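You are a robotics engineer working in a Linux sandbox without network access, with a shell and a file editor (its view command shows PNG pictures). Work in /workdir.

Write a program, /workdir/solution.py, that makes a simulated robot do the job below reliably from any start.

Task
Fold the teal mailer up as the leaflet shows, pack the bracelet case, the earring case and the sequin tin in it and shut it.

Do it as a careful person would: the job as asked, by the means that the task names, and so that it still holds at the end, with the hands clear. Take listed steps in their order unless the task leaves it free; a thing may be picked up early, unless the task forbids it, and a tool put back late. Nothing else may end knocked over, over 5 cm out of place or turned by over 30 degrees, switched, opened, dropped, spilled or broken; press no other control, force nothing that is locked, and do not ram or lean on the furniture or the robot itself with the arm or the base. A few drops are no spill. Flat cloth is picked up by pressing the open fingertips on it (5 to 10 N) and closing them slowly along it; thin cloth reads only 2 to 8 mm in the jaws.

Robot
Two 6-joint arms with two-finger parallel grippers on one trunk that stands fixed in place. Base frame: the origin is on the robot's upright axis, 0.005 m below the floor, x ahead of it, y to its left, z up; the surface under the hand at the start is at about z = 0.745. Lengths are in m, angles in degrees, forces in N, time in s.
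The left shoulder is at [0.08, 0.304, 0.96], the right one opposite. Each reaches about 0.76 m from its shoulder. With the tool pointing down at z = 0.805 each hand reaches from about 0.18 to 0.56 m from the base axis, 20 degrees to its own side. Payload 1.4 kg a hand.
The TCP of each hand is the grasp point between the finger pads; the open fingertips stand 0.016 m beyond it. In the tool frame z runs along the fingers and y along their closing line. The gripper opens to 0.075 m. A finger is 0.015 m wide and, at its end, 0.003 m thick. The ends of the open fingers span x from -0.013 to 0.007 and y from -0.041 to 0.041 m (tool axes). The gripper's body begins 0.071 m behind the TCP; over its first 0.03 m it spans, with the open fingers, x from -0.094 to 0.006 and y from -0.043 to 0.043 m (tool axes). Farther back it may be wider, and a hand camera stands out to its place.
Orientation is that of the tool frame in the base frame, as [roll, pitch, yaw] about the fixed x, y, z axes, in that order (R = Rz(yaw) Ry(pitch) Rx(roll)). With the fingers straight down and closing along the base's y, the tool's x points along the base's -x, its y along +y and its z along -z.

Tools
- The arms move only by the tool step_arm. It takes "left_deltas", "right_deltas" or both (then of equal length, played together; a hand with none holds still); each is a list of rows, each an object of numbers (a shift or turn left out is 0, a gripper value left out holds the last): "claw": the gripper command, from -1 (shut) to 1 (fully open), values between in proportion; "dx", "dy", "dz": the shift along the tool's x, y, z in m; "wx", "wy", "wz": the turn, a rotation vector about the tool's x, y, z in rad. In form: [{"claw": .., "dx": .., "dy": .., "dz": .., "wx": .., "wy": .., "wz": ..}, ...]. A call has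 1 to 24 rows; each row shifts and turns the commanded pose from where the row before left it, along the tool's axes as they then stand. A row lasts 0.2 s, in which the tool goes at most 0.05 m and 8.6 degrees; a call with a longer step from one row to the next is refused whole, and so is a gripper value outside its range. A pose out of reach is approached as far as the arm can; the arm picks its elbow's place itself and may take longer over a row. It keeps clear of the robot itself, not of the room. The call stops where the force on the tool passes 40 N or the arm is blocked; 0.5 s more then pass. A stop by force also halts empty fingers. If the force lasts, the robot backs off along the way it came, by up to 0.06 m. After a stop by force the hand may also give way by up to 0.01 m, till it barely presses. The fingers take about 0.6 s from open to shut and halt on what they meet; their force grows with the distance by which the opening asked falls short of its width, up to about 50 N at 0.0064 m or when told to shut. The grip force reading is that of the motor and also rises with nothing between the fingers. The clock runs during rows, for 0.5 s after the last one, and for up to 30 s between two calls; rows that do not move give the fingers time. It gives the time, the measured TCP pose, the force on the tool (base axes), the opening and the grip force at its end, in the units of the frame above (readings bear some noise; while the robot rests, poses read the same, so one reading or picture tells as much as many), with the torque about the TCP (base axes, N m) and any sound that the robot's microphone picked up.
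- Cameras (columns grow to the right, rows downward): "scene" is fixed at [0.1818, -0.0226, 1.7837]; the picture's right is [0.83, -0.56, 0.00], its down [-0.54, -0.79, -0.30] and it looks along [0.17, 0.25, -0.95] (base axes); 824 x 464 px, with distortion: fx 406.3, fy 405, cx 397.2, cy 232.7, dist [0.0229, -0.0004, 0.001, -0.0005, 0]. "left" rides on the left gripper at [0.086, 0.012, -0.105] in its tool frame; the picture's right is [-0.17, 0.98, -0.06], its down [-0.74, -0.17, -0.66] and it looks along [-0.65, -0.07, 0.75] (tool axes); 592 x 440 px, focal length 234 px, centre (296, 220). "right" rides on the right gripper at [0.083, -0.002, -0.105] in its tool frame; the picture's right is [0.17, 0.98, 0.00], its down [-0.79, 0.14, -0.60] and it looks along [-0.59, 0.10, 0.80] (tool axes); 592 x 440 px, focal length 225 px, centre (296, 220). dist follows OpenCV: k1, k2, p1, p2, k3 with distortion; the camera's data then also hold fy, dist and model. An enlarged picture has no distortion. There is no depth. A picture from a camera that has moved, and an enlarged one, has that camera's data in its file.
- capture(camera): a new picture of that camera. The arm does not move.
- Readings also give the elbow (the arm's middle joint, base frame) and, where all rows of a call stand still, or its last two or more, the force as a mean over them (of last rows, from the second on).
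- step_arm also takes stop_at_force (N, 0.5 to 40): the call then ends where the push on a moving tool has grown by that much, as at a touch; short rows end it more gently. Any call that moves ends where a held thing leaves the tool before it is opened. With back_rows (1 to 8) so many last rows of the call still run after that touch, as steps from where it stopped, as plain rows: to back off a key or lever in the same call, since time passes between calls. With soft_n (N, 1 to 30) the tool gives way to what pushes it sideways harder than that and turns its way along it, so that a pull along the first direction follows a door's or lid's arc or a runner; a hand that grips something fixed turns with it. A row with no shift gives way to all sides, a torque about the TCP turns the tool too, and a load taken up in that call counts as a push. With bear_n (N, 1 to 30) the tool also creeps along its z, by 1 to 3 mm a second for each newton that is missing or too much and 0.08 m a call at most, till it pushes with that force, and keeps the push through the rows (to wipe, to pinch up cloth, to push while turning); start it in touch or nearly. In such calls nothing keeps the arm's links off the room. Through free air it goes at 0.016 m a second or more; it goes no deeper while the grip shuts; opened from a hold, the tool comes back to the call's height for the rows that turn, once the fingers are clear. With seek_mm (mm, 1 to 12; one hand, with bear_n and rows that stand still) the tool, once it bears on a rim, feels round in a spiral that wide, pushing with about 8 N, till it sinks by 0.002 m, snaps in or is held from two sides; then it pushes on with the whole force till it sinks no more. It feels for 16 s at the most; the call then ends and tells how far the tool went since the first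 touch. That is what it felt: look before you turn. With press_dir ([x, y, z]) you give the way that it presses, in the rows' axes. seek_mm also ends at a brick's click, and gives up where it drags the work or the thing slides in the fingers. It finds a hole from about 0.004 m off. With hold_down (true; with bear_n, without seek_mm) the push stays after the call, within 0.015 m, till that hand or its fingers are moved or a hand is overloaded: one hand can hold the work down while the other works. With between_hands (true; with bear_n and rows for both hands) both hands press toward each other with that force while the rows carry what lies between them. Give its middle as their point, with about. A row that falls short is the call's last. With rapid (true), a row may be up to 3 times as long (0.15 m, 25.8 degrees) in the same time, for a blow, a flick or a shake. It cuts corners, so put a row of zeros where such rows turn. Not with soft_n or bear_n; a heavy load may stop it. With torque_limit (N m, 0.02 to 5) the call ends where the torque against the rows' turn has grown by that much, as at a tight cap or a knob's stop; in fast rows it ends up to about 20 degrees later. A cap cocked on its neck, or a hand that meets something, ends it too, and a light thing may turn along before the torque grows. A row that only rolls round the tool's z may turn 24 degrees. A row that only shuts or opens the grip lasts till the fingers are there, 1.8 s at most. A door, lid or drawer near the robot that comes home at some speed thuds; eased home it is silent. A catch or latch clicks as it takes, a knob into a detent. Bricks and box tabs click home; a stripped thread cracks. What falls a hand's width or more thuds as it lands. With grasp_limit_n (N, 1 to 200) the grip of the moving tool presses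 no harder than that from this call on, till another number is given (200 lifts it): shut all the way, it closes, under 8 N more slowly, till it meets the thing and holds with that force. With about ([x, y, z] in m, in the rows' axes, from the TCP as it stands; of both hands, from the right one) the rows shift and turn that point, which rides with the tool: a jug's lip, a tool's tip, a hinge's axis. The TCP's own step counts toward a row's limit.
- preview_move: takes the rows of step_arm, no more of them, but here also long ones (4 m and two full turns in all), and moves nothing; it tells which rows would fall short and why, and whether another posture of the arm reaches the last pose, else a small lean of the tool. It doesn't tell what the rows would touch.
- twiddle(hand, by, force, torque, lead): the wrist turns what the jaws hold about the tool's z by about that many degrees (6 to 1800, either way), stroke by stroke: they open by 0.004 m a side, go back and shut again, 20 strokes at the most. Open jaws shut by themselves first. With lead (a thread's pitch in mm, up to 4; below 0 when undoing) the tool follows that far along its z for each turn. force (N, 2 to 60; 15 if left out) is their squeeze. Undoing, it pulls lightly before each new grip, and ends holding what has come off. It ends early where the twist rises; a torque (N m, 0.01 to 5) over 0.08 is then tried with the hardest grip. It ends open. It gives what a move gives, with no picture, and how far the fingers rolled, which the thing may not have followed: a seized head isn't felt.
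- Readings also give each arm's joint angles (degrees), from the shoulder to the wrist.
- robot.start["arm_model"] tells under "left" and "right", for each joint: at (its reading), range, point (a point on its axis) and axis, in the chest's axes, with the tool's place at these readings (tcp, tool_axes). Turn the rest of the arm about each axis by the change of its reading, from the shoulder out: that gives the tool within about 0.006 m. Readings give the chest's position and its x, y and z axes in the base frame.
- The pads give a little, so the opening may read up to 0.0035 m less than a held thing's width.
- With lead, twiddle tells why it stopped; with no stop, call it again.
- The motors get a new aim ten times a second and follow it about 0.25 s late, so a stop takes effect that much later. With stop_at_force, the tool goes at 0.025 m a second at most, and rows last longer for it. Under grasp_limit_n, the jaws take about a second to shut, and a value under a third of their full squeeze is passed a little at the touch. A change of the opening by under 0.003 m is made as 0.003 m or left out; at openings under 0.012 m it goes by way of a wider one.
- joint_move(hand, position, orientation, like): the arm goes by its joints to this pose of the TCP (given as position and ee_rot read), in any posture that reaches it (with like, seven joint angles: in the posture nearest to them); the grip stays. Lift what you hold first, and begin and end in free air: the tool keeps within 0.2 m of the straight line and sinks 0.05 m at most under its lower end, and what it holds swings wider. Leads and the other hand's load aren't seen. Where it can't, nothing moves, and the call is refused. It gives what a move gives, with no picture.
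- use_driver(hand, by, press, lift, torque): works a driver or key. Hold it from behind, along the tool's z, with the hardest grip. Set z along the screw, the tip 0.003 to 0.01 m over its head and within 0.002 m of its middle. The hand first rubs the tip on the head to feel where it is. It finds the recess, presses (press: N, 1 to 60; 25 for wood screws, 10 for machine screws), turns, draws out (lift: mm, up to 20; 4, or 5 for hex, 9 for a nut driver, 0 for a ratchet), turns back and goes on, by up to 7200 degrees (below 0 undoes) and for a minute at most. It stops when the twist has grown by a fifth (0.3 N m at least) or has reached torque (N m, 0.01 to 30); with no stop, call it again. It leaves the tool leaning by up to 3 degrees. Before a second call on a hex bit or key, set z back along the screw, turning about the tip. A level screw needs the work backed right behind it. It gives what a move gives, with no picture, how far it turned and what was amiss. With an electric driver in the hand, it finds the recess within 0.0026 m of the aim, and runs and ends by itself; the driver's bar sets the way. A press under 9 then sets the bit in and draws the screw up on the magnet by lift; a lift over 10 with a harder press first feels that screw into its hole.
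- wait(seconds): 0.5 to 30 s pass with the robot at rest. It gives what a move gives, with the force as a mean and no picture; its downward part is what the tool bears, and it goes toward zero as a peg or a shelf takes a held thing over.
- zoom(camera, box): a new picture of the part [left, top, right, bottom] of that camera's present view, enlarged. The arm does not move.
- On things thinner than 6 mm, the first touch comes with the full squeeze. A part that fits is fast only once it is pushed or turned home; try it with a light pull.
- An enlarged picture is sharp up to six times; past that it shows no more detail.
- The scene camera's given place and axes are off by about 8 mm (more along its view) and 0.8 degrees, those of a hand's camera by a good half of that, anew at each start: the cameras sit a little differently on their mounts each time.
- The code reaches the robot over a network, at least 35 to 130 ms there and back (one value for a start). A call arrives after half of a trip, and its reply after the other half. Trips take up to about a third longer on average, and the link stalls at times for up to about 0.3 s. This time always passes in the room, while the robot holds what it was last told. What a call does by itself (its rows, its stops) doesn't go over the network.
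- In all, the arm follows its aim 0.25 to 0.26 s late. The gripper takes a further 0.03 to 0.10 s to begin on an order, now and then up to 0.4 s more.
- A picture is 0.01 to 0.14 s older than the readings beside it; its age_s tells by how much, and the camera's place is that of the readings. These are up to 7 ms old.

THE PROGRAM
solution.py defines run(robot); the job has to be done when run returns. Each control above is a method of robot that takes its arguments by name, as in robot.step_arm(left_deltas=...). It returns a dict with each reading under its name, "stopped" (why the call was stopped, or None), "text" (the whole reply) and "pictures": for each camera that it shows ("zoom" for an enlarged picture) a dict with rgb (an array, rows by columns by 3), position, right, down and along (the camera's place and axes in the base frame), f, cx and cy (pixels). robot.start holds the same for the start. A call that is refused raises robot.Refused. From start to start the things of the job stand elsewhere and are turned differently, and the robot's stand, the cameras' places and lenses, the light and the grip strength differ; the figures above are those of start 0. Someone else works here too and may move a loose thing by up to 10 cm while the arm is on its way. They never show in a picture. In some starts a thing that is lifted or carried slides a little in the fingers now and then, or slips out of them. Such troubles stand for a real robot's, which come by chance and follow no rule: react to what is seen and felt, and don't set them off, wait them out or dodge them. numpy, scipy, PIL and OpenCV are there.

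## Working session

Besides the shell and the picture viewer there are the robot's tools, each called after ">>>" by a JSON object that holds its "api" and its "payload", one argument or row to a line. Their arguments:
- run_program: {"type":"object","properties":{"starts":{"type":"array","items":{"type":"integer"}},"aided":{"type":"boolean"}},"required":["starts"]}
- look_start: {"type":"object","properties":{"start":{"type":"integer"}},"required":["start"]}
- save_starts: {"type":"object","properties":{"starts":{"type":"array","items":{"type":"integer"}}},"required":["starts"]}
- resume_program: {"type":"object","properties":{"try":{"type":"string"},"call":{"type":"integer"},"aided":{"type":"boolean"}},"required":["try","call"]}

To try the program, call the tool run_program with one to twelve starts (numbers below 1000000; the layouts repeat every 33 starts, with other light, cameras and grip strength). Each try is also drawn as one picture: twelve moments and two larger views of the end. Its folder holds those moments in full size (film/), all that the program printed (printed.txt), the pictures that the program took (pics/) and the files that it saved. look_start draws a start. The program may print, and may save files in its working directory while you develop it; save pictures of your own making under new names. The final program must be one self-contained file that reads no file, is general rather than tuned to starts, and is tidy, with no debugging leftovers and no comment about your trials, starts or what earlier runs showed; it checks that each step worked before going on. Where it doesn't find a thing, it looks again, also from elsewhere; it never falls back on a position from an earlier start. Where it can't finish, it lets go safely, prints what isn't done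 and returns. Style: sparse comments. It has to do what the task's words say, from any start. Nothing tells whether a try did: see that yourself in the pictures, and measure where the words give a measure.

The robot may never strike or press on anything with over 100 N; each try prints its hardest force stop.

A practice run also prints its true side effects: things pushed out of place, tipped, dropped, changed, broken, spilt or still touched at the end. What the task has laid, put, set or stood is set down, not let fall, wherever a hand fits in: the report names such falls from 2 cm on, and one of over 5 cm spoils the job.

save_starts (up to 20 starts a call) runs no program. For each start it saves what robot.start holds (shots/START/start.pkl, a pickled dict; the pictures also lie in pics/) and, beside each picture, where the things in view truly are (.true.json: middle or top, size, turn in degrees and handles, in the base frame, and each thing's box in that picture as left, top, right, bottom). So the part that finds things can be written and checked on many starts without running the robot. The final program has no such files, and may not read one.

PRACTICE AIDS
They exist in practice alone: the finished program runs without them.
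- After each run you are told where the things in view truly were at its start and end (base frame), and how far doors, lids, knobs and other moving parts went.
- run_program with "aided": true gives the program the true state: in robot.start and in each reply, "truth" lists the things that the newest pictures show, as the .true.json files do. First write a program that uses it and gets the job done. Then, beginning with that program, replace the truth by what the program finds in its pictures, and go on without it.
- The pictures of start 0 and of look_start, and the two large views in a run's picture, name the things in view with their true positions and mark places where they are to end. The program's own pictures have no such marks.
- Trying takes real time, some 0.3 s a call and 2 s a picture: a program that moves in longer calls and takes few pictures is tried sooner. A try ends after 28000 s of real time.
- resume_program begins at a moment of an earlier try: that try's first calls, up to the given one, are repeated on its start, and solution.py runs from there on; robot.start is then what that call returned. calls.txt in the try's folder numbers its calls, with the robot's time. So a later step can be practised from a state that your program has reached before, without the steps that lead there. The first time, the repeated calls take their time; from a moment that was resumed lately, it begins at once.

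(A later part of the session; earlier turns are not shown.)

```bash
cd /workdir && wc src/*.py && cat src/e_job.py | head -520
```

```text
   412   2104  17292 src/a_arm.py
   109    580   4505 src/b_model.py
   337   2283  17666 src/c_sight.py
   385   2135  19311 src/d_plan.py
   785   4305  41569 src/e_job.py
  2028  11407 100343 total


# --------------------------------------------------------------------- job

SIDEWAYS = (380, 180, 5)
# Views of the blank for calibration: roll, lean ahead and aside, distance ahead, height.
OUTLOOKS = [(-80, -10, 0, 0, 100), (-30, -30, 20, 40, 130), (0, 0, 0, -20, 85), (30, -25, -20, 80, 120),
            (80, -15, 0, 0, 100)]
# Poses and openings in which a hand holds the left outer wall down.
HOLDS = [(frame(attitude(180, -28), (-135, -14, 2)), 70), (frame(attitude(0, -5, -3), (-148, 26, 2)), 50),
         (frame(attitude(180, -25), (-146, 31, 2)), 38)]
FRONT_HOLDS = [(-52, 180, -18), (-52, 180, -30)]
# Each thing's place in the mailer, and the hand's camera side, tilt to the front and range of leans there.
SLOTS = {
    "bracelet case": (-27, 25, 0, 20, (12, 20)),
    "earring case": (53, 16, 0, 20, (-5, 24)),
    "sequin tin": (-24, -21, 270, 0, (20, 22)),
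}
SPARE = 22
SWUNG, TUCKED = 116, 120


class Job(Planner):
    def __init__(self, robot):
        super().__init__(robot)
        self.surveyed, self.locked, self.packed = False, set(), set()
        self.packer = self.stance = self.board_home = None

    def survey(self):
        """Find the blank, then use its known outline to learn how the arms and cameras truly stand."""
        views = [self.scene_view(doubt=(10, 0.8))]
        try:
            self.box = self.find_blank(views[0])
        finally:
            self.map_room(views)
        sightings = []
        for arm in (self.left, self.right):
            self.park(self.other(arm))
            aim = carry(self.box, [40 + 40 * arm.sign, 0, 0])
            for roll, ahead, aside, distance, height in OUTLOOKS:
                points = [(distance - short, 0, height) for short in range(0, 500, 20)]
                poses = frame(turn(Z, arm.bearing(aim)), aim) @ frame(attitude(180 + roll, ahead, aside), points)
                self.travel(arm, poses[np.argmax(np.minimum(arm.ease(poses), 3))], OPEN)
                fit = Fit([self.hand_view(arm, (10, 3))], self.box, self.angles, 1.5 * FLAT)
                if fit.matched > 60 and fit.share > 0.6:
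                    sightings.append((arm, arm.q, invert(fit.box) @ fit.cameras[0]))
            views.append(self.scene_view(doubt=(10, 0.8)))
        self.park(self.right)
        views.append(self.scene_view(doubt=(10, 0.8)))
        if np.any(apart(self.box, self.find_blank(views[-1])) > [10, 3]):
            raise Trouble("the mailer has moved")
        self.calibrate(sightings)
        close = self.scene_view(carry(self.box, SKIN), (10, 0.8))
        fit = Fit([close], self.box, self.angles, FLAT)
        change = self.box @ invert(fit.box) @ fit.cameras[0] @ invert(close.pose)
        self.scene_error = change @ self.scene_error
        for view in views:
            view.pose = change @ view.pose
        self.map_room(views)
        self.board_home, self.surveyed = self.board, True

    def find_blank(self, view):
        rough = find_mailer(view, self.box, self.angles, range(-180, 180, 4))
        if rough is None:
            raise Trouble("the mailer is not in sight")
        return Fit([view], rough, self.angles, FLAT).box

    def map_room(self, views):
        self.note_board(views)
        self.room = Room(views, self.box, self.board, self.things)
        self.right_limit = min([-300] + [pose[1, 3] - 130 for pose in self.things.values()])

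    def note_board(self, views):
        for name in THINGS.keys() - self.packed:
            self.note_thing(name, views)
        board = find_board(views[-1], self.things, self.box[2, 3] + 4)
        self.board = board @ level(0, 0, 180 * (carry(invert(board), self.box[:3, 3])[1] < 0))
        if self.room:
            self.room.set_out(self.board, self.things)

    def calibrate(self, sightings):
        """Fit each joint's offset, each hand camera's seat and the blank's pose to the sightings."""
        if min(sum(arm is seer for seer, _, _ in sightings) for arm in self.arms.values()) < 3:
            raise Trouble("the hand cameras do not see the mailer well enough")
        box, eyes = self.box, {arm: arm.eye for arm in self.arms.values()}
        doubt = np.r_[25, 25, 12, 3, ([0.85] * 4 + [2.3] * 2 + [3] * 3 + [0.3] * 3) * 2]

        def misfit(state):
            self.box = box @ level(*state[:2], state[3], state[2])
            for (arm, eye), own in zip(eyes.items(), state[4:].reshape(2, 12)):
                arm.offset, arm.eye = own[:6].copy(), eye @ nudge(own[6:])
            errors = [invert(arm.tip(q)) @ self.box @ camera @ invert(arm.eye) for arm, q, camera in sightings]
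            return np.concatenate([np.r_[error[:3, 3] / 0.7, np.degrees(rotvec(error[:3, :3])) / 0.2]
                                   for error in errors] + [state / doubt])

        misfit(least_squares(misfit, 0 * doubt, x_scale=doubt, loss="soft_l1").x)

    def note_thing(self, name, views, support=BOARD):
        error, pose = min((find_thing(view, name, self.box[2, 3] - HALF_CARD + support) for view in views),
                          key=lambda found: found[0])
        if error < 4.5:
            self.things[name] = pose
        return error < 4.5

    def room_to_board(self, shift=0.0):
        """How far the blank would be from the board's own place, after moving so far away from it."""
        card = carry(self.box, EDGE) + shift * self.board_home[:3, 1]
        return clearance(cKDTree(carry(self.board_home, BOARD_SKIN)), card).min()

    def board_shift(self):
        return carry(invert(self.board_home), self.board[:3, 3])[1]

    def free_blank(self):
        """Draw the blank clear of the board. A board that lies on it comes along, and is pushed back."""
        if self.room_to_board() < 8:
            shift = next(shift for shift in range(0, 600, 5) if self.room_to_board(shift) > 25)
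            boxes = frame(origin=np.outer(np.linspace(0, shift, 4), self.board_home[:3, 1])) @ self.box
            min(self.grips(), key=lambda grip: self.strain(grip[1], boxes).max())[0](boxes)
        else:
            self.push_board_back()
        self.stand_clear()
        self.note_board([self.scene_view()])

    def push_board_back(self):
        def keys(camera, lean):
            return [invert(self.box) @ board @ frame(attitude(camera, 0, lean), (0, BOARD_HALF[1] + off, height))
                    for board, off, height in ((self.board, 30, 70), (self.board, 30, -1), (self.board_home, 10, -1))]

        def plan(camera, lean, hold, _):
            return {self.right: keys(camera, lean), self.left: [hold, moved(hold, z=60)]}

        variants = [(abs(lean) / 5, "right", camera, lean, *hold)
                    for camera, lean, hold in product((90, -90), (0, -10, 10), HOLDS)]
        camera, lean, hold, gap = self.station(plan, variants, place_of(self.box), moves=0)
        above, begin, end = self.box @ keys(camera, lean)
        self.approach((self.right, invert(self.box) @ above, OPEN), (self.left, moved(hold, z=60), gap))
        self.press_on(self.left, hold, 22)
        self.steer(Path(self.right).line(moved(begin, z=12), 12))
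        self.steer(Path(self.right).line(begin, 3).stay(2, force=-Z).line(end, 5), tries=3)
        self.play(Path(self.right).unload().shift(*(10 * self.board_home[:3, 1]), rows=2).shift(z=70))
        self.lift_off(self.left, 50)
        self.look(self.left)

    def lift_flap(self, side, flap, places, roll, home=None):
        """Start a flat flap: press down inside its hinge and outside its edge, squeeze, and roll inward."""
        _, hinge, outward, outline = PANELS.get(flap) or PANELS["right " + flap]
        self.side = side
        before = self.angle(flap)
        width = (max(np.array(outline) @ outward[:2]) - hinge) * cos(before)
        wide = min(width + 14, OPEN)

        def pose(camera, along, height, lean, gap=width + 6):
            point = (hinge - 7) * outward + along * np.cross(Z, outward) + height * Z
            return straddle(point, attitude(heading(outward) + camera, *(-lean * outward[:2])), gap, outward)

        def plan(arm, camera, along, roll):
            return {arm: [pose(camera, along, *key) for key in ((2, -4), (45, -4), (2, roll))]}

        variants = [(short / 2, side, arm, camera, along, roll - short)
                    for arm, camera, along, short in product(self.arms.values(), (90, -90), places, (0, 7, 14))]
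        arm, camera, along, roll = self.station(plan, variants, home or place_of(self.box))
        pose = partial(pose, camera, along)
        self.approach((arm, pose(45, -4, wide), wide))
        self.steer(self.path(arm).line(pose(12, -4, wide), 10), within=1.5, tries=3)
        self.play(self.path(arm).line(pose(2, -4, wide), 3).stay().stay(4, force=-25 * Z))
        with suppress(Slipped):
            for lean in np.arange(-4, 2.5, 1.2):
                self.play(self.path(arm).line(pose(2, lean, wide)).jaws(width - 2).stay(), grasp_limit_n=13)
                self.report_grip(arm, lean, width)
                if self.opening(arm) > width + 1.5:
                    break
                self.play(self.path(arm).jaws(wide))
            path = self.path(arm).line(pose(2, lean + 4), rows=8).line(pose(2, 8), rows=2)
            for lean in np.linspace(8, roll, 7)[1:]:
                path.line(pose(2, lean), 30)
            path.stay(2).line(pose(2, roll - 18), rows=3)
            self.play(path.line(pose(2, roll - 18, OPEN), rows=2, gap=OPEN, force=-8 * Z))
        self.play(self.path(arm).line(pose(10, 0, OPEN), rows=5, gap=OPEN, relax=True).shift(z=55), grasp_limit_n=200)
        self.expect(12, **{flap: max(before, 15)})
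        self.look(arm)

    def on_wall(self, wall, u, angle, lean, tilt, reach):
        """A pose with the shut fingertips on the outside of the front or back wall."""
        way = PANELS[wall][2][1]
        outside = np.interp(angle, [100, 150], [4, 1.5]) + max(0, 10 * sin(67 - angle))
        point = self.spot(wall, u, way * (61.5 + np.interp(angle, [84, 110], [reach, 50])), outside, **{wall: angle})
        return frame(turn(X, -way * lean) @ attitude(0, tilt), point)

    def crease(self, arm, wall, pose, goal=156):
        """Press a wall far down over the floor, and let it rise slowly so that it stays upright."""
        way = PANELS[wall][2][1]
        for count in range(14):
            _, v, z = carry(invert(self.box), arm.tip()[:3, 3])
            angle, force = heading([way * v - 61.5, z]), 14 + min(0.6 * count, 4)
            if count and angle > goal - 2:
                break
            self.play(self.path(arm).line(pose(np.clip(angle + 3, 143, goal)), rows=5,
                                          force=-force * (0.15 * way * Y + Z)))
        path = self.path(arm).line(pose(148), rows=5, force=(0, -way, -3))
        for angle in (135, 120, 108, 98, 90, 83, 76, 68):
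            path.line(pose(angle), rows=3, relax=True)
        self.play(path.shift(0, 40 * way, 40))
        self.expect(8, **{wall: 88})
        self.expect(15, **{f"{side} {wall} ear": -25 for side in SIGN})

    def raise_back(self):
        """Swing the lid up by its tuck flap, so that the back wall stays half raised, then push the wall over."""
        def under_tuck(angle, radius=212):
            return frame(turn(X, -40) @ attitude(0, 15), turn(X, angle) @ [30, radius, 0] + 61.5 * Y)

        def pose(angle):
            return self.on_wall("back", 30, angle, np.interp(angle, [88, 140], [40, 28]), 12, 62)

        def behind(angle):
            _, v, z = (turn(X, min(angle, 80) - 88) - np.eye(3)) @ [0, 48, 150]
            return moved(pose(84), 0, v + max(-52 - z, 0), max(z, -52))

        def plan(arm):
            keys = [under_tuck(9, 262), under_tuck(1), under_tuck(60), under_tuck(SWUNG)] * flat
            return {arm: [*keys, behind(50), pose(84), pose(156)], self.other(arm): [hold, moved(hold, z=70)]}

        flat, hold = int(self.angle("back") < 40), frame(turn(X, 48) @ attitude(0), (30, -40, 2))
        arm, = self.station(plan, [(0, side, arm) for side, arm in self.arms.items()], SIDEWAYS)
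        holder = self.other(arm)
        start = heading(self.spot("lid", 0, 243.9)[1:] - [61.5, 0]) + 1
        first = under_tuck(max(start - 10, 9), 262) if flat else moved(behind(self.angle("back")), 0, 40, 25)
        self.approach((arm, first, NARROW), (holder, moved(hold, z=70), 8))
        self.press_on(holder, hold, 14)
        if flat:
            self.steer(self.path(arm).line(under_tuck(max(start - 3, 1), 255), 10), within=1, tries=3)
            self.steer(self.path(arm).line(under_tuck(max(start - 3, 1), 222), 5))
            for angle in start + (SWUNG - start) * np.linspace(0, 1, 15)[1:] ** 1.5:
                self.follow(arm, [under_tuck(angle, np.interp(angle, [10, 60], [222, 212]))], step=12)
            path = self.path(arm)
            for angle in np.linspace(SWUNG, 42, 20):
                path.line(under_tuck(angle), relax=True)
            self.play(path)
            self.expect(10, back=52)
            self.look(arm)
        if self.angle("back") >= 40:
            self.steer(self.path(arm).line(behind(self.angle("back"))))
            self.follow(arm, map(behind, np.arange(self.angle("back"), 80, 10)[1:]))
            self.follow(arm, map(pose, np.linspace(84, 137, 7)), step=8)
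            self.crease(arm, "back", pose)
            self.expect(10, lid=-8)
        self.lift_off(holder)
        self.look(holder, unsure=["back", "lid"])

    def raise_front(self):
        def pose(angle):
            return self.on_wall("front", -22, angle, np.interp(angle, [80, 140], [38, 30]), 5, 53)

        def plan(arm, hold, _):
            return {arm: [moved(pose(30), 0, -25, 40), moved(pose(30), y=-15), pose(90), pose(156)],
                    self.other(arm): [hold, moved(hold, z=60)]}

        variants = [(0, side, arm, *hold) for side, arm, hold in product(SIGN, self.arms.values(), HOLDS[1:])]
        arm, hold, gap = self.station(plan, variants)
        holder = self.other(arm)
        self.approach((arm, moved(pose(self.angle("front")), 0, -25, 40), NARROW), (holder, moved(hold, z=60), gap))
        self.press_on(holder, hold, 22)
        begin = self.angle("front")
        self.steer(self.path(arm).line(moved(pose(begin), y=-15), 10), within=1, tries=3)
        self.follow(arm, map(pose, np.linspace(begin + 3, 137, int((137 - begin) / 9))))
        self.crease(arm, "front", pose)
        self.lift_off(holder, 50)
        self.look(arm, holder, unsure=["front"])

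    def fold_ear(self, side, end):
        """Turn an ear in, with the other hand holding the far outer wall down."""
        arm = self.arms[side]
        holder = self.other(arm)

        def entry(pose, skew):
            begin = self.angle(end + "_ear")
            return moved(pose(begin), 33, 28, 65) if end == "back" else pose(begin, None, 60, skew)

        def plan(hold, _, pose, skew):
            keys = [pose(angle) for angle in np.linspace(self.angle(end + "_ear") + skew, 160, 6)]
            return {arm: [entry(pose, skew), *keys], holder: [hold, moved(hold, z=60)]}

        variants = [(0, side, *hold, self.on_back_ear, 0) for hold in HOLDS[:2]]
        if end == "front":
            variants = [((skew + lean - 15) / 16, side, *hold, partial(self.on_front_ear, lean), skew)
                        for hold, lean, skew in product(HOLDS[:2], (15, 30), (0, 14, 28, 40))]
        hold, gap, pose, skew = self.station(plan, variants)
        self.approach((arm, entry(pose, skew), NARROW if end == "back" else 45), (holder, moved(hold, z=60), gap))
        self.press_on(holder, hold, 22)
        self.push_back_ear(arm) if end == "back" else self.turn_front_ear(arm, pose, skew)
        self.expect(12, **{end + "_ear": 84})
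        self.lift_off(holder, 50)
        self.look(arm, holder, unsure=[end + "_ear"])

    def on_back_ear(self, angle):
        marks = [0, 30, 55, 78, 95, 115, 160]
        stance = [np.interp(angle, marks, values) for values in (
            [-90, -92, -95, -75, -40, -18, -5], [40, 40, 36, 27, 25, 25, 25], [-8, -16, -28, -36, -32, -25, -24])]
        wall = np.interp(angle, [0, 40], [self.angle("back"), 83])
        return frame(attitude(*stance), self.spot("back_ear", 140.3, 75.5, 6, back_ear=angle, back=wall))

    def push_back_ear(self, arm):
        pose, begin = self.on_back_ear, self.angle("back_ear")
        self.steer(self.path(arm).line(moved(pose(begin), 8, 28, 3), 12))
        self.follow(arm, map(pose, [*np.linspace(begin + 5, 158, int((158 - begin) / 15)), 158]))
        path = self.path(arm)
        for angle in (140, 125, 110, 98, 88, 78, 65):
            path.line(pose(angle), rows=2, relax=True)
        self.play(path.shift(40, -30, 80))

    def on_front_ear(self, lean, angle, wall=84, above=0, skew=0):
        wall = wall or self.angle("front")
        return frame(turn(X, 90 - wall) @ turn(Z, angle + skew) @ attitude(180, -lean),
                     self.spot("front_ear", 133.3, -96.5 - above, front_ear=angle, front=wall))

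    def turn_front_ear(self, arm, pose, skew):
        begin = self.angle("front_ear")
        self.steer(self.path(arm).line(pose(begin, None, 35, skew)))
        self.steer(self.path(arm).line(pose(begin, None, 0, skew), 10))
        self.clamp(self.path(arm).stay(gap=16).line(pose(begin + skew, None), rows=4, gap=0), 15)
        for angles in np.split(np.linspace(begin + skew, 160, 19)[1:], 3):
            path = self.path(arm)
            for angle in angles:
                path.line(pose(angle))
            self.steer(path, tries=1)
        path = self.path(arm)
        for angle in np.linspace(160, 90, 14):
            path.line(pose(angle, 85), relax=True)
        self.play(path.stay(3, gap=30))
        self.play(self.path(arm).line(pose(90, 85, 55)), grasp_limit_n=200)

    def on_inner(self, outer, inner, slope, reach, outside=0):
        """The pose in which the jaws hold the inner wall by its faces."""
        return frame(turn(Y, 90 - slope) @ self.stance,
                     self.spot("inner", 168 + reach, -14, outside, outer=outer, top=0, inner=inner))

    def astride(self, outer, bend, lean):
        """The pose and opening with one finger on the outer wall and one on the inner wall."""
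        top = np.interp(bend, [80, 150, 165, 180], [45, 85, 85, 62])
        point = self.spot("inner", 212, -18, 1.5, outer=90, top=top, inner=bend - top)
        gap = (100.5 - point[0]) / cos(lean)
        pose = straddle(point, turn(Y, lean) @ self.stance, gap, X)
        return about(98.2 * X, turn(Y, 90 - outer)) @ pose, gap

    def fold_side(self, side):
        """Raise a side wall and roll its inner wall over the ears till the tabs click into the floor."""
        arm = self.arms[side]
        holder = self.other(arm)

        def plan(way, tilt):
            self.stance = attitude(270, 0, -tilt)
            grip = self.on_inner(0, 20, 50, 46)
            return {arm: [self.on_ear(80), backed(grip, 60), grip, self.on_inner(97, 7, 104, 46), self.on_top(10, 106),
                          self.astride(45, 95, 7)[0], self.astride(90, 150, -6)[0]],
                    holder: self.front_keys(*way)}

        way, tilt = self.station(plan, [(abs(tilt - 20) / 12, side, way, tilt)
                                        for way, tilt in product(FRONT_HOLDS, (10, 20, 32))])
        self.stance = attitude(270, 0, -tilt)
        flat = self.angle("outer") < 30
        first = backed(self.on_ear(self.angle("back")) if flat else self.astride(45, 95, 7)[0], 60)
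        self.approach((arm, first, 24), (holder, self.over_front(*way), 32))
        self.take_front(holder, *way)
        self.play(self.path(holder).stay(3, force=-16 * Z))
        if flat:
            self.square_back(arm)
            self.raise_side(arm)
            self.crease_top(arm)
        self.lock_side(arm, holder)

    def on_ear(self, wall):
        return frame(self.stance, self.spot("back_ear", 138, 98, back=wall))

    def square_back(self, arm):
        """Pull the back wall upright by its ear, which has to fit under the side wall's top."""
        self.steer(self.path(arm).line(self.on_ear(self.angle("back")), 10))
        self.clamp(self.path(arm), 20)
        self.play(self.path(arm).line(self.on_ear(91), rows=6, force=(0, -1, -3)).stay(3))
        self.play(self.path(arm).unload().jaws(20).back(50), grasp_limit_n=200)
        self.expect(5, back=86)

    def on_top(self, outer, top, reach=2.5):
        return frame(turn(Y, 90 - outer - top) @ self.stance, self.spot("top", 161.2 + reach, -14, outer=outer, top=top))

    def raise_side(self, arm):
        inner = self.angle("inner") + self.angle("top")
        reach = np.interp(inner, [12, 28], [54, 42])
        slack = (62 - reach) * sin(50 - inner)
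        around = self.on_inner(self.angle("outer"), inner, 50, reach, slack / 2 - 2)
        self.travel(arm, placed(self.axes, backed(around, 50)), 24)
        self.steer(self.path(arm).line(backed(around, 28), 12), within=1.5, tries=3)
        self.steer(self.path(arm).line(around, 7))
        self.clamp(self.path(arm).stay(gap=slack + 2).line(self.on_inner(8, 42, 50, reach), rows=5, gap=0), 20)
        for outer in np.linspace(18, 97, 8):
            slope = np.interp(outer, [8, 40, 97], [50, 75, 104])
            self.follow(arm, [self.on_inner(outer, slope - outer, slope, reach)])
        path = self.path(arm)
        for outer in (85, 70, 55, 45):
            path.line(self.on_inner(outer, 15, outer + 15, reach), relax=True)
        self.play(path.stay(2, gap=28), grasp_limit_n=200)
        self.expect(10, outer=43, inner=15)
        self.look(arm)

    def crease_top(self, arm):
        """Clamp the inner wall together with the narrow top, so that only the top's outer crease can bend."""
        begin = self.angle("outer"), 10
        self.steer(self.path(arm).line(self.on_top(*begin, 12), 8), within=2)
        self.steer(self.path(arm).line(self.on_top(*begin), 4), within=1, tries=3)
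        self.clamp(self.path(arm), 200)
        self.follow(arm, [self.on_top(*angles) for angles in np.linspace(begin, (10, 106), 7)[1:]])
        path = self.path(arm)
        for angles in np.linspace((10, 106), (50, 55), 5)[1:]:
            path.line(self.on_top(*angles), rows=2, relax=True)
        self.play(path.stay(2, gap=24).line(self.on_top(50, 55, 90)).shift(40))
        self.expect(10, outer=45, top=55, inner=10)

    def on_side(self, lean, height):
        return frame(turn(Y, -lean) @ self.stance, (95.5, -18, height))

    def lock_side(self, arm, holder):
        pose, gap = self.astride(self.angle("outer") - 6, 95, 7)
        self.travel(arm, placed(self.axes, backed(pose, 50)), gap + 6)
        self.look(arm)
        begin = self.angle("outer")
        pose, gap = self.astride(begin - 6, 95, 7)
        self.steer(self.path(arm).line(backed(pose, 20)))
        self.play(self.path(arm).line(pose, 7))
        for outer in np.linspace(begin + 8, 90, 4):
            pose, gap = self.astride(outer, 90, np.interp(outer, [begin, 90], [9, 18]))
            self.follow(arm, [pose], gap=gap)
        self.clicked = False
        path = self.path(arm)
        for bend in (105, 120, 135, 150, 160, 170, 180):
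            pose, gap = self.astride(90, bend, np.interp(bend, [90, 150, 180], [18, -6, 0]))
            path.line(pose, rows=2, gap=gap - 2, force=-3 * sin(bend) * Z)
        self.play(path.stay(3, gap=0), grasp_limit_n=35)
        path = self.path(holder).unload().stay(3, gap=max(holder.gap, 35))
        self.play(path.shift(z=105 - path.pose[2, 3]))
        self.expect(12, outer=90, top=76, inner=103)
        self.park(holder)
        if not self.clicked:
            self.play(self.path(arm).stay(2, gap=15, relax=True).line(self.on_side(0, 48), rows=4).stay(2))
            self.play(self.path(arm).jaws(0))
        for lean in (6, 12, 18, 24):
            if not self.clicked:
                self.play(self.path(arm).line(self.on_side(lean, 47), rows=4, force=-12 * Z).stay(2))
        self.play(self.path(arm).unload().stay(4, gap=40).line(moved(self.on_side(0, 95), x=-4)), grasp_limit_n=200)
        self.doubt[:3] = 12, 12, 5
        if self.clicked:
            self.locked.add(self.side)
            self.fix(front=89.5, back=89.5, front_ear=89.6, back_ear=89.6, outer=89.7, top=77, inner=102.3)
        else:
            self.expect(10, outer=52, top=48, inner=68)
        self.look(arm, unsure=[] if self.clicked else ["outer", "inner"])

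    def seek(self, name):
        """Look for a thing from above, and then with the hands' cameras from several places."""
        self.stand_clear()
        near = self.things.get(name, self.box)[:3, 3]
        if self.note_thing(name, [self.scene_view(near + 170 * COMPASS)]) or self.note_thing(name, [self.scene_view()]):
            return
        for x, y in sorted(product((330, 470), range(-300, 401, 175)), key=lambda place: length(place - near[:2])):
            arm = self.left if y > 0 else self.right
            point = np.array([x, y, self.box[2, 3] + 200])
            self.park(self.other(arm))
            with suppress(Trouble):
                self.travel(arm, frame(turn(Z, arm.bearing(point)) @ attitude(180, -15), point))
                if self.note_thing(name, [self.hand_view(arm)]):
                    return
        raise Trouble(f"the {name} is not in sight")

    def lies_inside(self, name):
        return np.all(np.abs(carry(invert(self.box), self.things[name][:3, 3])[:2]) < [90, 60])

    def grasp(self, arm, name):
        """The best way to grip a thing where it lies: its cost, the pose in the thing's axes, and the lean."""
        _, width, period, _ = THINGS[name]
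        span = SLOTS[name][-1]
        yaws, leans = (values.ravel() for values in np.meshgrid(range(0, 360, period), range(-40, 41, 4)))
        grips = frame(turn(Z, yaws) @ turn(Y, leans) @ attitude(0), np.outer(2.5 + 7 * np.abs(sin(leans)), Z))
        poses = self.things[name] @ grips
        near = [carry(pose, rim(other)) for other, pose in self.things.items() if other != name]
        tall = self.room.fixed[self.room.fixed[:, 2] > self.box[2, 3] + 15]
        obstacles = cKDTree(np.vstack([*near, tall, carry(self.box, skin(self.angles))]))
        room = clearance(obstacles, arm.balls(arm.inverse(poses), width + SPARE), RADII).min(-1)
        cost = (lack(arm.ease(poses), 3) + lack(arm.ease(moved(poses, z=70)), 3) / 20 + lack(room, 8) / 2
                + (leans - np.clip(leans, *span)) ** 2 / 20 + np.abs(leans - 15) / 50)
        best = cost.argmin()
        return cost[best], grips[best], leans[best]

    def slot(self, name, lean):
        """The hand's pose when a thing, gripped at that lean, touches the mailer's floor."""
        long, width, *_ = THINGS[name]
        u, v, camera, tilt, span = SLOTS[name]
        slant = abs(lean - np.clip(lean, *span))
        height = 4.5 + width / 2 * sin(tilt) + min(long / 2 * sin(slant), 8)
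        return frame(turn(X, tilt) @ turn(Z, camera) @ attitude(0, np.clip(lean, *span)), (u, v, height))

    def pack(self, name):
        """Put a thing in its place. The hand that packs the first thing packs them all."""
        def plan(arm):
            slot = self.slot(name, self.grasp(arm, name)[2])
            return {arm: [slot, moved(slot, z=60)]}

        def cost(arm):
            return sum(self.grasp(arm, thing)[0] for thing in self.things) if not self.packed else 0

        self.seek(name)
        if not self.lies_inside(name):
            arms = [self.packer] if self.packer and self.packed else self.arms.values()
            least = min(map(cost, arms))
            self.packer, = self.station(plan, [(cost(arm) - least, arm.name, arm) for arm in arms])
            self.bring(self.packer, name)
            self.look(self.packer)
            self.stand_clear(self.packer)
            area = np.vstack([pose[:3, 3] + 170 * COMPASS for pose in (self.box, self.things[name])])
            if self.note_thing(name, [self.scene_view(area)]) and not self.lies_inside(name):
                raise Trouble(f"the {name} is not in the mailer")
        self.packed.add(name)
        del self.things[name]
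        self.room.set_out(self.board, self.things)
```

```bash
cd /workdir && sed -n 520,800p src/e_job.py
```

```text
        self.room.set_out(self.board, self.things)

    def bring(self, arm, name):
        pose, lean = self.pick_up(arm, name)
        slot = self.slot(name, lean)
        try:
            self.play(Path(arm).line(moved(pose, z=70), 12))
            self.travel(arm, placed(self.axes, moved(slot, z=85)), bulk=25)
            self.confirm(arm)
            self.check_grip(arm, name)
            self.set_down(arm, name, placed(self.axes, slot))
        except Trouble:
            if arm.gap == 0:
                self.check_grip(arm, name)
                self.play(Path(arm).shift(z=max(0, pose[2, 3] + 85 - arm.tip()[2, 3])))
                self.travel(arm, moved(pose, z=70), bulk=25)
                self.set_down(arm, name, pose)
            raise

    def pick_up(self, arm, name):
        """Grip a thing, feeling with the fingertips whether it lies on the board or on the table."""
        self.park(self.other(arm))
        self.travel(arm, moved(self.things[name] @ self.grasp(arm, name)[1], z=70), THINGS[name][1] + SPARE)
        if not self.note_thing(name, [self.hand_view(arm)]):
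            raise Trouble(f"the {name} is not in sight")
        _, grip, lean = self.grasp(arm, name)
        pose = self.things[name] @ grip
        self.travel(arm, moved(pose, z=60))
        self.steer(Path(arm).line(moved(pose, z=25), 12), within=1.5, tries=3)
        view = self.hand_view(arm)

        def over_thing(support):
            if not self.note_thing(name, [view], support) or length((self.things[name] - pose)[:2, 3]) > 15:
                raise Trouble(f"the {name} has moved")
            return frame(pose[:3, :3], carry(self.things[name], grip[:3, 3]))

        pose = over_thing(BOARD)
        self.play(Path(arm).line(moved(pose, z=20)).line(moved(pose, z=-BOARD - 3), 4).stay(3, force=-3 * Z))
        above = (arm.tip() - pose)[2, 3]
        if above > 7:
            raise Trouble(f"the fingers do not get round the {name}")
        if above < -7:
            pose = over_thing(0)
        self.steer(Path(arm).line(pose, rows=3, force=0 * Z), within=2)
        self.play(Path(arm).jaws(0).stay(2), grasp_limit_n=12)
        self.check_grip(arm, name)
        return pose, lean

    def check_grip(self, arm, name):
        if abs(self.opening(arm) - THINGS[name][1]) > 6:
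            raise Trouble(f"the {name} is not in the jaws")

    def set_down(self, arm, name, pose):
        self.steer(Path(arm).line(moved(pose, z=70)), within=1.5)
        self.steer(Path(arm).line(moved(pose, z=20), 10), within=1.5)
        self.play(Path(arm).line(pose, 4).stay(2))
        self.play(Path(arm).jaws(THINGS[name][1] + 8))
        self.play(Path(arm).back(14, step=5).shift(z=75, step=12), grasp_limit_n=200)

    def on_wing(self, angle):
        """The pose in which the jaws hold a wing by its faces; they close askew on a flat one."""
        tilt = self.angle("back") + self.angle("lid") - 90
        return frame(turn(X, tilt) @ turn(Z, -max(angle, 24)) @ attitude(0, 50), self.spot("wing", 123, 196, wing=angle))

    def astride_wing(self, angle, outside=0):
        """The pose and opening with one finger on a wing and one behind the lid."""
        outside += np.interp(angle, [0, 90, 160], [9, 5.5, 2.7])
        lid = self.angle("lid") + np.interp(angle, [40, 65, 100], [0, 5, 2])
        gap = 40 * sin(angle) - outside * cos(angle) + HALF_CARD + np.interp(angle, [30, 80, 105, 135], [0, 12, 12, 0])
        gap = max(gap, NARROW)
        stance = turn(X, lid + np.interp(angle, [20, 70], [16, 3])) @ attitude(180, 42)
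        return straddle(self.spot("wing", 127.3, 179.5, outside, wing=angle, lid=lid), stance, gap, Y), gap

    def fold_wing(self, side):
        """Turn a wing forward and pinch it onto the lid, while the other hand holds the front wall."""
        arm = self.arms[side]
        holder = self.other(arm)

        def plan(way):
            grips = [backed(self.on_wing(0), 50), self.on_wing(0), self.on_wing(80)]
            return {arm: grips + [self.beside_wing(40), *(self.astride_wing(angle)[0] for angle in (40, 110, 178))],
                    holder: self.front_keys(*way)}

        way, = self.station(plan, [(0, side, way) for way in FRONT_HOLDS])
        flat = self.angle("wing") < 30
        first = backed(self.on_wing(self.angle("wing")), 50) if flat else self.beside_wing(self.angle("wing"))
        self.approach((arm, first, 40), (holder, self.over_front(*way), 32))
        self.take_front(holder, *way)
        self.play(self.path(holder).stay(3, force=-16 * Z))
        if flat:
            self.turn_wing(arm)
        self.pinch_wing(arm)
        self.leave_front(holder, *way)
        self.look(arm, unsure=["wing"])

    def turn_wing(self, arm):
        self.steer(self.path(arm).line(self.on_wing(self.angle("wing")), 10))
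        self.clamp(self.path(arm).stay(gap=16).line(self.on_wing(24), rows=4, gap=0), 20)
        self.follow(arm, map(self.on_wing, (42, 60, 78)))
        path = self.path(arm).line(self.on_wing(60), rows=4, relax=True).line(self.on_wing(40), rows=4)
        self.play(path.jaws(24).back(50), grasp_limit_n=200)
        self.expect(10, wing=38)

    def beside_wing(self, angle):
        return moved(self.astride_wing(angle, 14)[0], x=30)

    def pinch_wing(self, arm):
        gap = self.astride_wing(self.angle("wing"), 14)[1]
        self.travel(arm, placed(self.axes, self.beside_wing(self.angle("wing"))), gap)
        self.look(arm)
        begin = self.angle("wing")
        pose, gap = self.astride_wing(begin, 14)
        self.steer(self.path(arm).line(pose, 12, gap=gap))
        for angles in np.split(np.linspace(begin, 178, 13)[1:], 6):
            path = self.path(arm)
            for angle in angles:
                pose, gap = self.astride_wing(angle)
                path.line(pose, gap=gap, force=-1.5 * (sin(angle) * X + max(0, cos(angle)) * Y))
            self.steer(path, tries=1, grasp_limit_n=30)
        path = self.path(arm).jaws(0).stay(2)
        for angle in np.linspace(178, 70, 12)[1:]:
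            pose, gap = self.astride_wing(angle)
            path.line(pose, rows=2, gap=gap, relax=True)
        self.play(path.shift(50))
        self.play(self.path(arm).shift(0, -60, 20), grasp_limit_n=200)
        self.expect(10, wing=92)

    def fold_tuck(self):
        """Tip the tuck flap forward in the throat of the open jaws. It stays springy, which holds the lid shut."""
        def throat(angle, above=0, ahead=0):
            begin = min(self.angle("tuck"), 50)
            lid, lean = np.interp(angle, [begin, 70], [self.angle("lid"), -10]), np.interp(angle, [begin, 60], [8, 21])
            point = self.spot("tuck", 45, 300, tuck=angle, lid=lid) - (2 + ahead) * Y
            return backed(straddle(point, turn(X, lean) @ attitude(0), OPEN, Y), above - 87)

        def plan(arm):
            over = throat(20, 38, 25)
            return {arm: [moved(over, x=150), over, throat(115), throat(50, 97)]}

        arm, = self.station(plan, [(0, side, arm) for side, arm in self.arms.items()])
        self.approach((arm, moved(throat(self.angle("tuck"), 38, 25), x=150), OPEN))
        begin = self.angle("tuck")
        self.steer(self.path(arm).line(throat(begin, 38, 25)).line(throat(begin, 10, 3), 10))
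        path = self.path(arm)
        for angle in np.linspace(begin + 20, 118, 7):
            path.line(throat(angle), rows=4, force=(0, 0.5, -4))
        for angle in np.linspace(118, 50, 8)[1:]:
            path.line(throat(angle), rows=2, relax=True)
        self.play(path.line(throat(50, 97)))
        self.expect(12, tuck=52)
        self.look(arm)

    def astride_tuck(self, lid, tuck=TUCKED, outside=0):
        """The pose and opening with one finger on the tuck flap and one behind the lid."""
        point = self.spot("tuck", 20, 289, 1.5 + outside, tuck=tuck, lid=lid)
        hinge = self.spot("lid", 20, 243.9, HALF_CARD, lid=lid) - point
        lean = turn(X, max(18, lid + tuck / 2 - 92))
        _, jaws, up = lean.T
        normal = turn(X, self.angle("back") + lid) @ Z
        gap = max(hinge @ jaws, hinge @ normal / (jaws @ normal) if hinge @ up > 0 else 0)
        gap += np.interp(tuck, [100, TUCKED], [14, 0])
        return straddle(point, lean @ attitude(0), gap, Y), gap

    def on_lid(self, lid, lean, gap):
        """The pose with the rear fingertip on the lid."""
        return straddle(self.spot("lid", 20, 200, HALF_CARD, lid=lid), turn(X, lean) @ attitude(0), gap, -Y)

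    def shut(self):
        """Swing the lid down with the tuck flap pinched in, let the flap out behind the front wall, and press."""
        inside = self.angle("lid") > 60 and self.angle("tuck") > 80

        def entry():
            if inside:
                return moved(self.on_lid(self.angle("lid"), 0, 68), z=40), 68
            return self.astride_tuck(self.angle("lid"), self.angle("tuck"), 18)

        def plan(arm):
            return {arm: [entry()[0], *(self.astride_tuck(lid)[0] for lid in (5, 40, 70)), self.on_lid(90, 0, 68)]}

        arm, = self.station(plan, [(0, side, arm) for side, arm in self.arms.items()])
        self.approach((arm, *entry()))
        pose, gap = entry()
        self.steer(self.path(arm).line(pose, gap=gap), within=1.5)
        if not inside:
            self.tuck_in(arm)
        self.play(self.path(arm).line(self.on_lid(90, 0, 68), rows=8).stay(4, force=-9 * Z).stay(2))
        self.play(self.path(arm).unload().back(12, rows=8).shift(z=80))
        self.expect(10, lid=89, tuck=88)
        self.look(arm, unsure=["lid"])

    def tuck_in(self, arm):
        begin = self.angle("lid"), self.angle("tuck")
        pinched = np.clip(50, begin[0], begin[0] + 12), TUCKED
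        for angles in np.vstack([np.linspace(begin, pinched, 5)[1:], np.linspace(pinched, (70, TUCKED), 8)[1:]]):
            pose, gap = self.astride_tuck(*angles)
            self.steer(self.path(arm).line(pose, rows=3, gap=gap, force=-3 * Z), tries=1, gain=0.5)
        path = self.path(arm)
        for lid, lean, gap in ((70, 30, gap), (70, 22, gap), (71, 14, gap + 4), (73, 7, gap + 10), (76, 0, 68)):
            path.line(self.on_lid(lid, lean, gap), rows=3, gap=gap)
        self.play(path)

    def steps(self):
        """Each step's name, its work, the test that it is done, and the hinges that it turns."""
        def folding(name, hinge, angle, work, *arguments):
            return name, partial(work, *arguments), lambda: self.angles[hinge] >= angle, [hinge]

        yield "find the mailer", self.survey, lambda: self.surveyed, []
        yield "free the blank", self.free_blank, lambda: self.room_to_board() >= 8 and self.board_shift() < 20, []
        yield folding("start the front wall", "front", STARTED + 1, self.lift_flap, "right", "front", (-35, 35), 52)
        for side in SIGN:
            yield folding(f"start the {side} wall", side + " inner", 14, self.lift_flap, side, "inner", (0,), 52)
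        yield folding("start the tuck flap", "tuck", 14, self.lift_flap, "right", "tuck", (-25, 25), 38, SIDEWAYS)
        yield folding("raise the back wall", "back", 80, self.raise_back)
        yield folding("raise the front wall", "front", 80, self.raise_front)
        for side, end in product(("right", "left"), ("back", "front")):
            yield folding(f"turn the {side} {end} ear in", f"{side} {end} ear", 70, self.fold_ear, side, end)
        for side in ("right", "left"):
            yield (f"lock the {side} wall", partial(self.fold_side, side), lambda side=side: side in self.locked,
                   [side + " outer", side + " inner"])
        for name in THINGS:
            yield f"pack the {name}", partial(self.pack, name), lambda name=name: name in self.packed, []
        for side in ("right", "left"):
            yield folding(f"fold the {side} wing", side + " wing", 84, self.fold_wing, side)
        yield folding("fold the tuck flap", "tuck", 42, self.fold_tuck)
        yield folding("shut the lid", "lid", 83, self.shut)

    def let_go(self):
        """Open the jaws a little, draw the hands back and park them."""
        for arm in self.arms.values():
            with suppress(Trouble):
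                gap = np.clip(self.opening(arm) + 12, arm.gap, OPEN)
                self.play(Path(arm).unload().jaws(gap), grasp_limit_n=200)
                if length((arm.tip() - self.rest(arm))[:3, 3]) > 50:
                    self.play(Path(arm).back(25, step=8).shift(z=50))
        for arm in self.arms.values():
            with suppress(Trouble):
                self.park(arm)

    def recover(self, hinges):
        self.let_go()
        if self.surveyed:
            self.doubt = np.maximum(self.doubt, 2.5 * self.drift)
            with suppress(Trouble):
                self.look(unsure=hinges, around=130)
            if self.things:
                self.note_board([self.scene_view()])

    def attempt(self, name, work, done, hinges):
        self.failed = []
        while len(self.failed) < 6 and not done():
            try:
                work()
            except Trouble as trouble:
                print(f"While trying to {name}: {trouble}.")
                self.recover(hinges)
            self.failed.append(self.chosen)
        return done()


def run(robot):
    job = Job(robot)
    steps = list(job.steps())
    while steps and job.attempt(*steps[0]):
        steps.pop(0)
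    job.let_go()
    print("Not done: " + ", ".join(name for name, *_ in steps) + "." if steps else "The mailer is packed and shut.")
```

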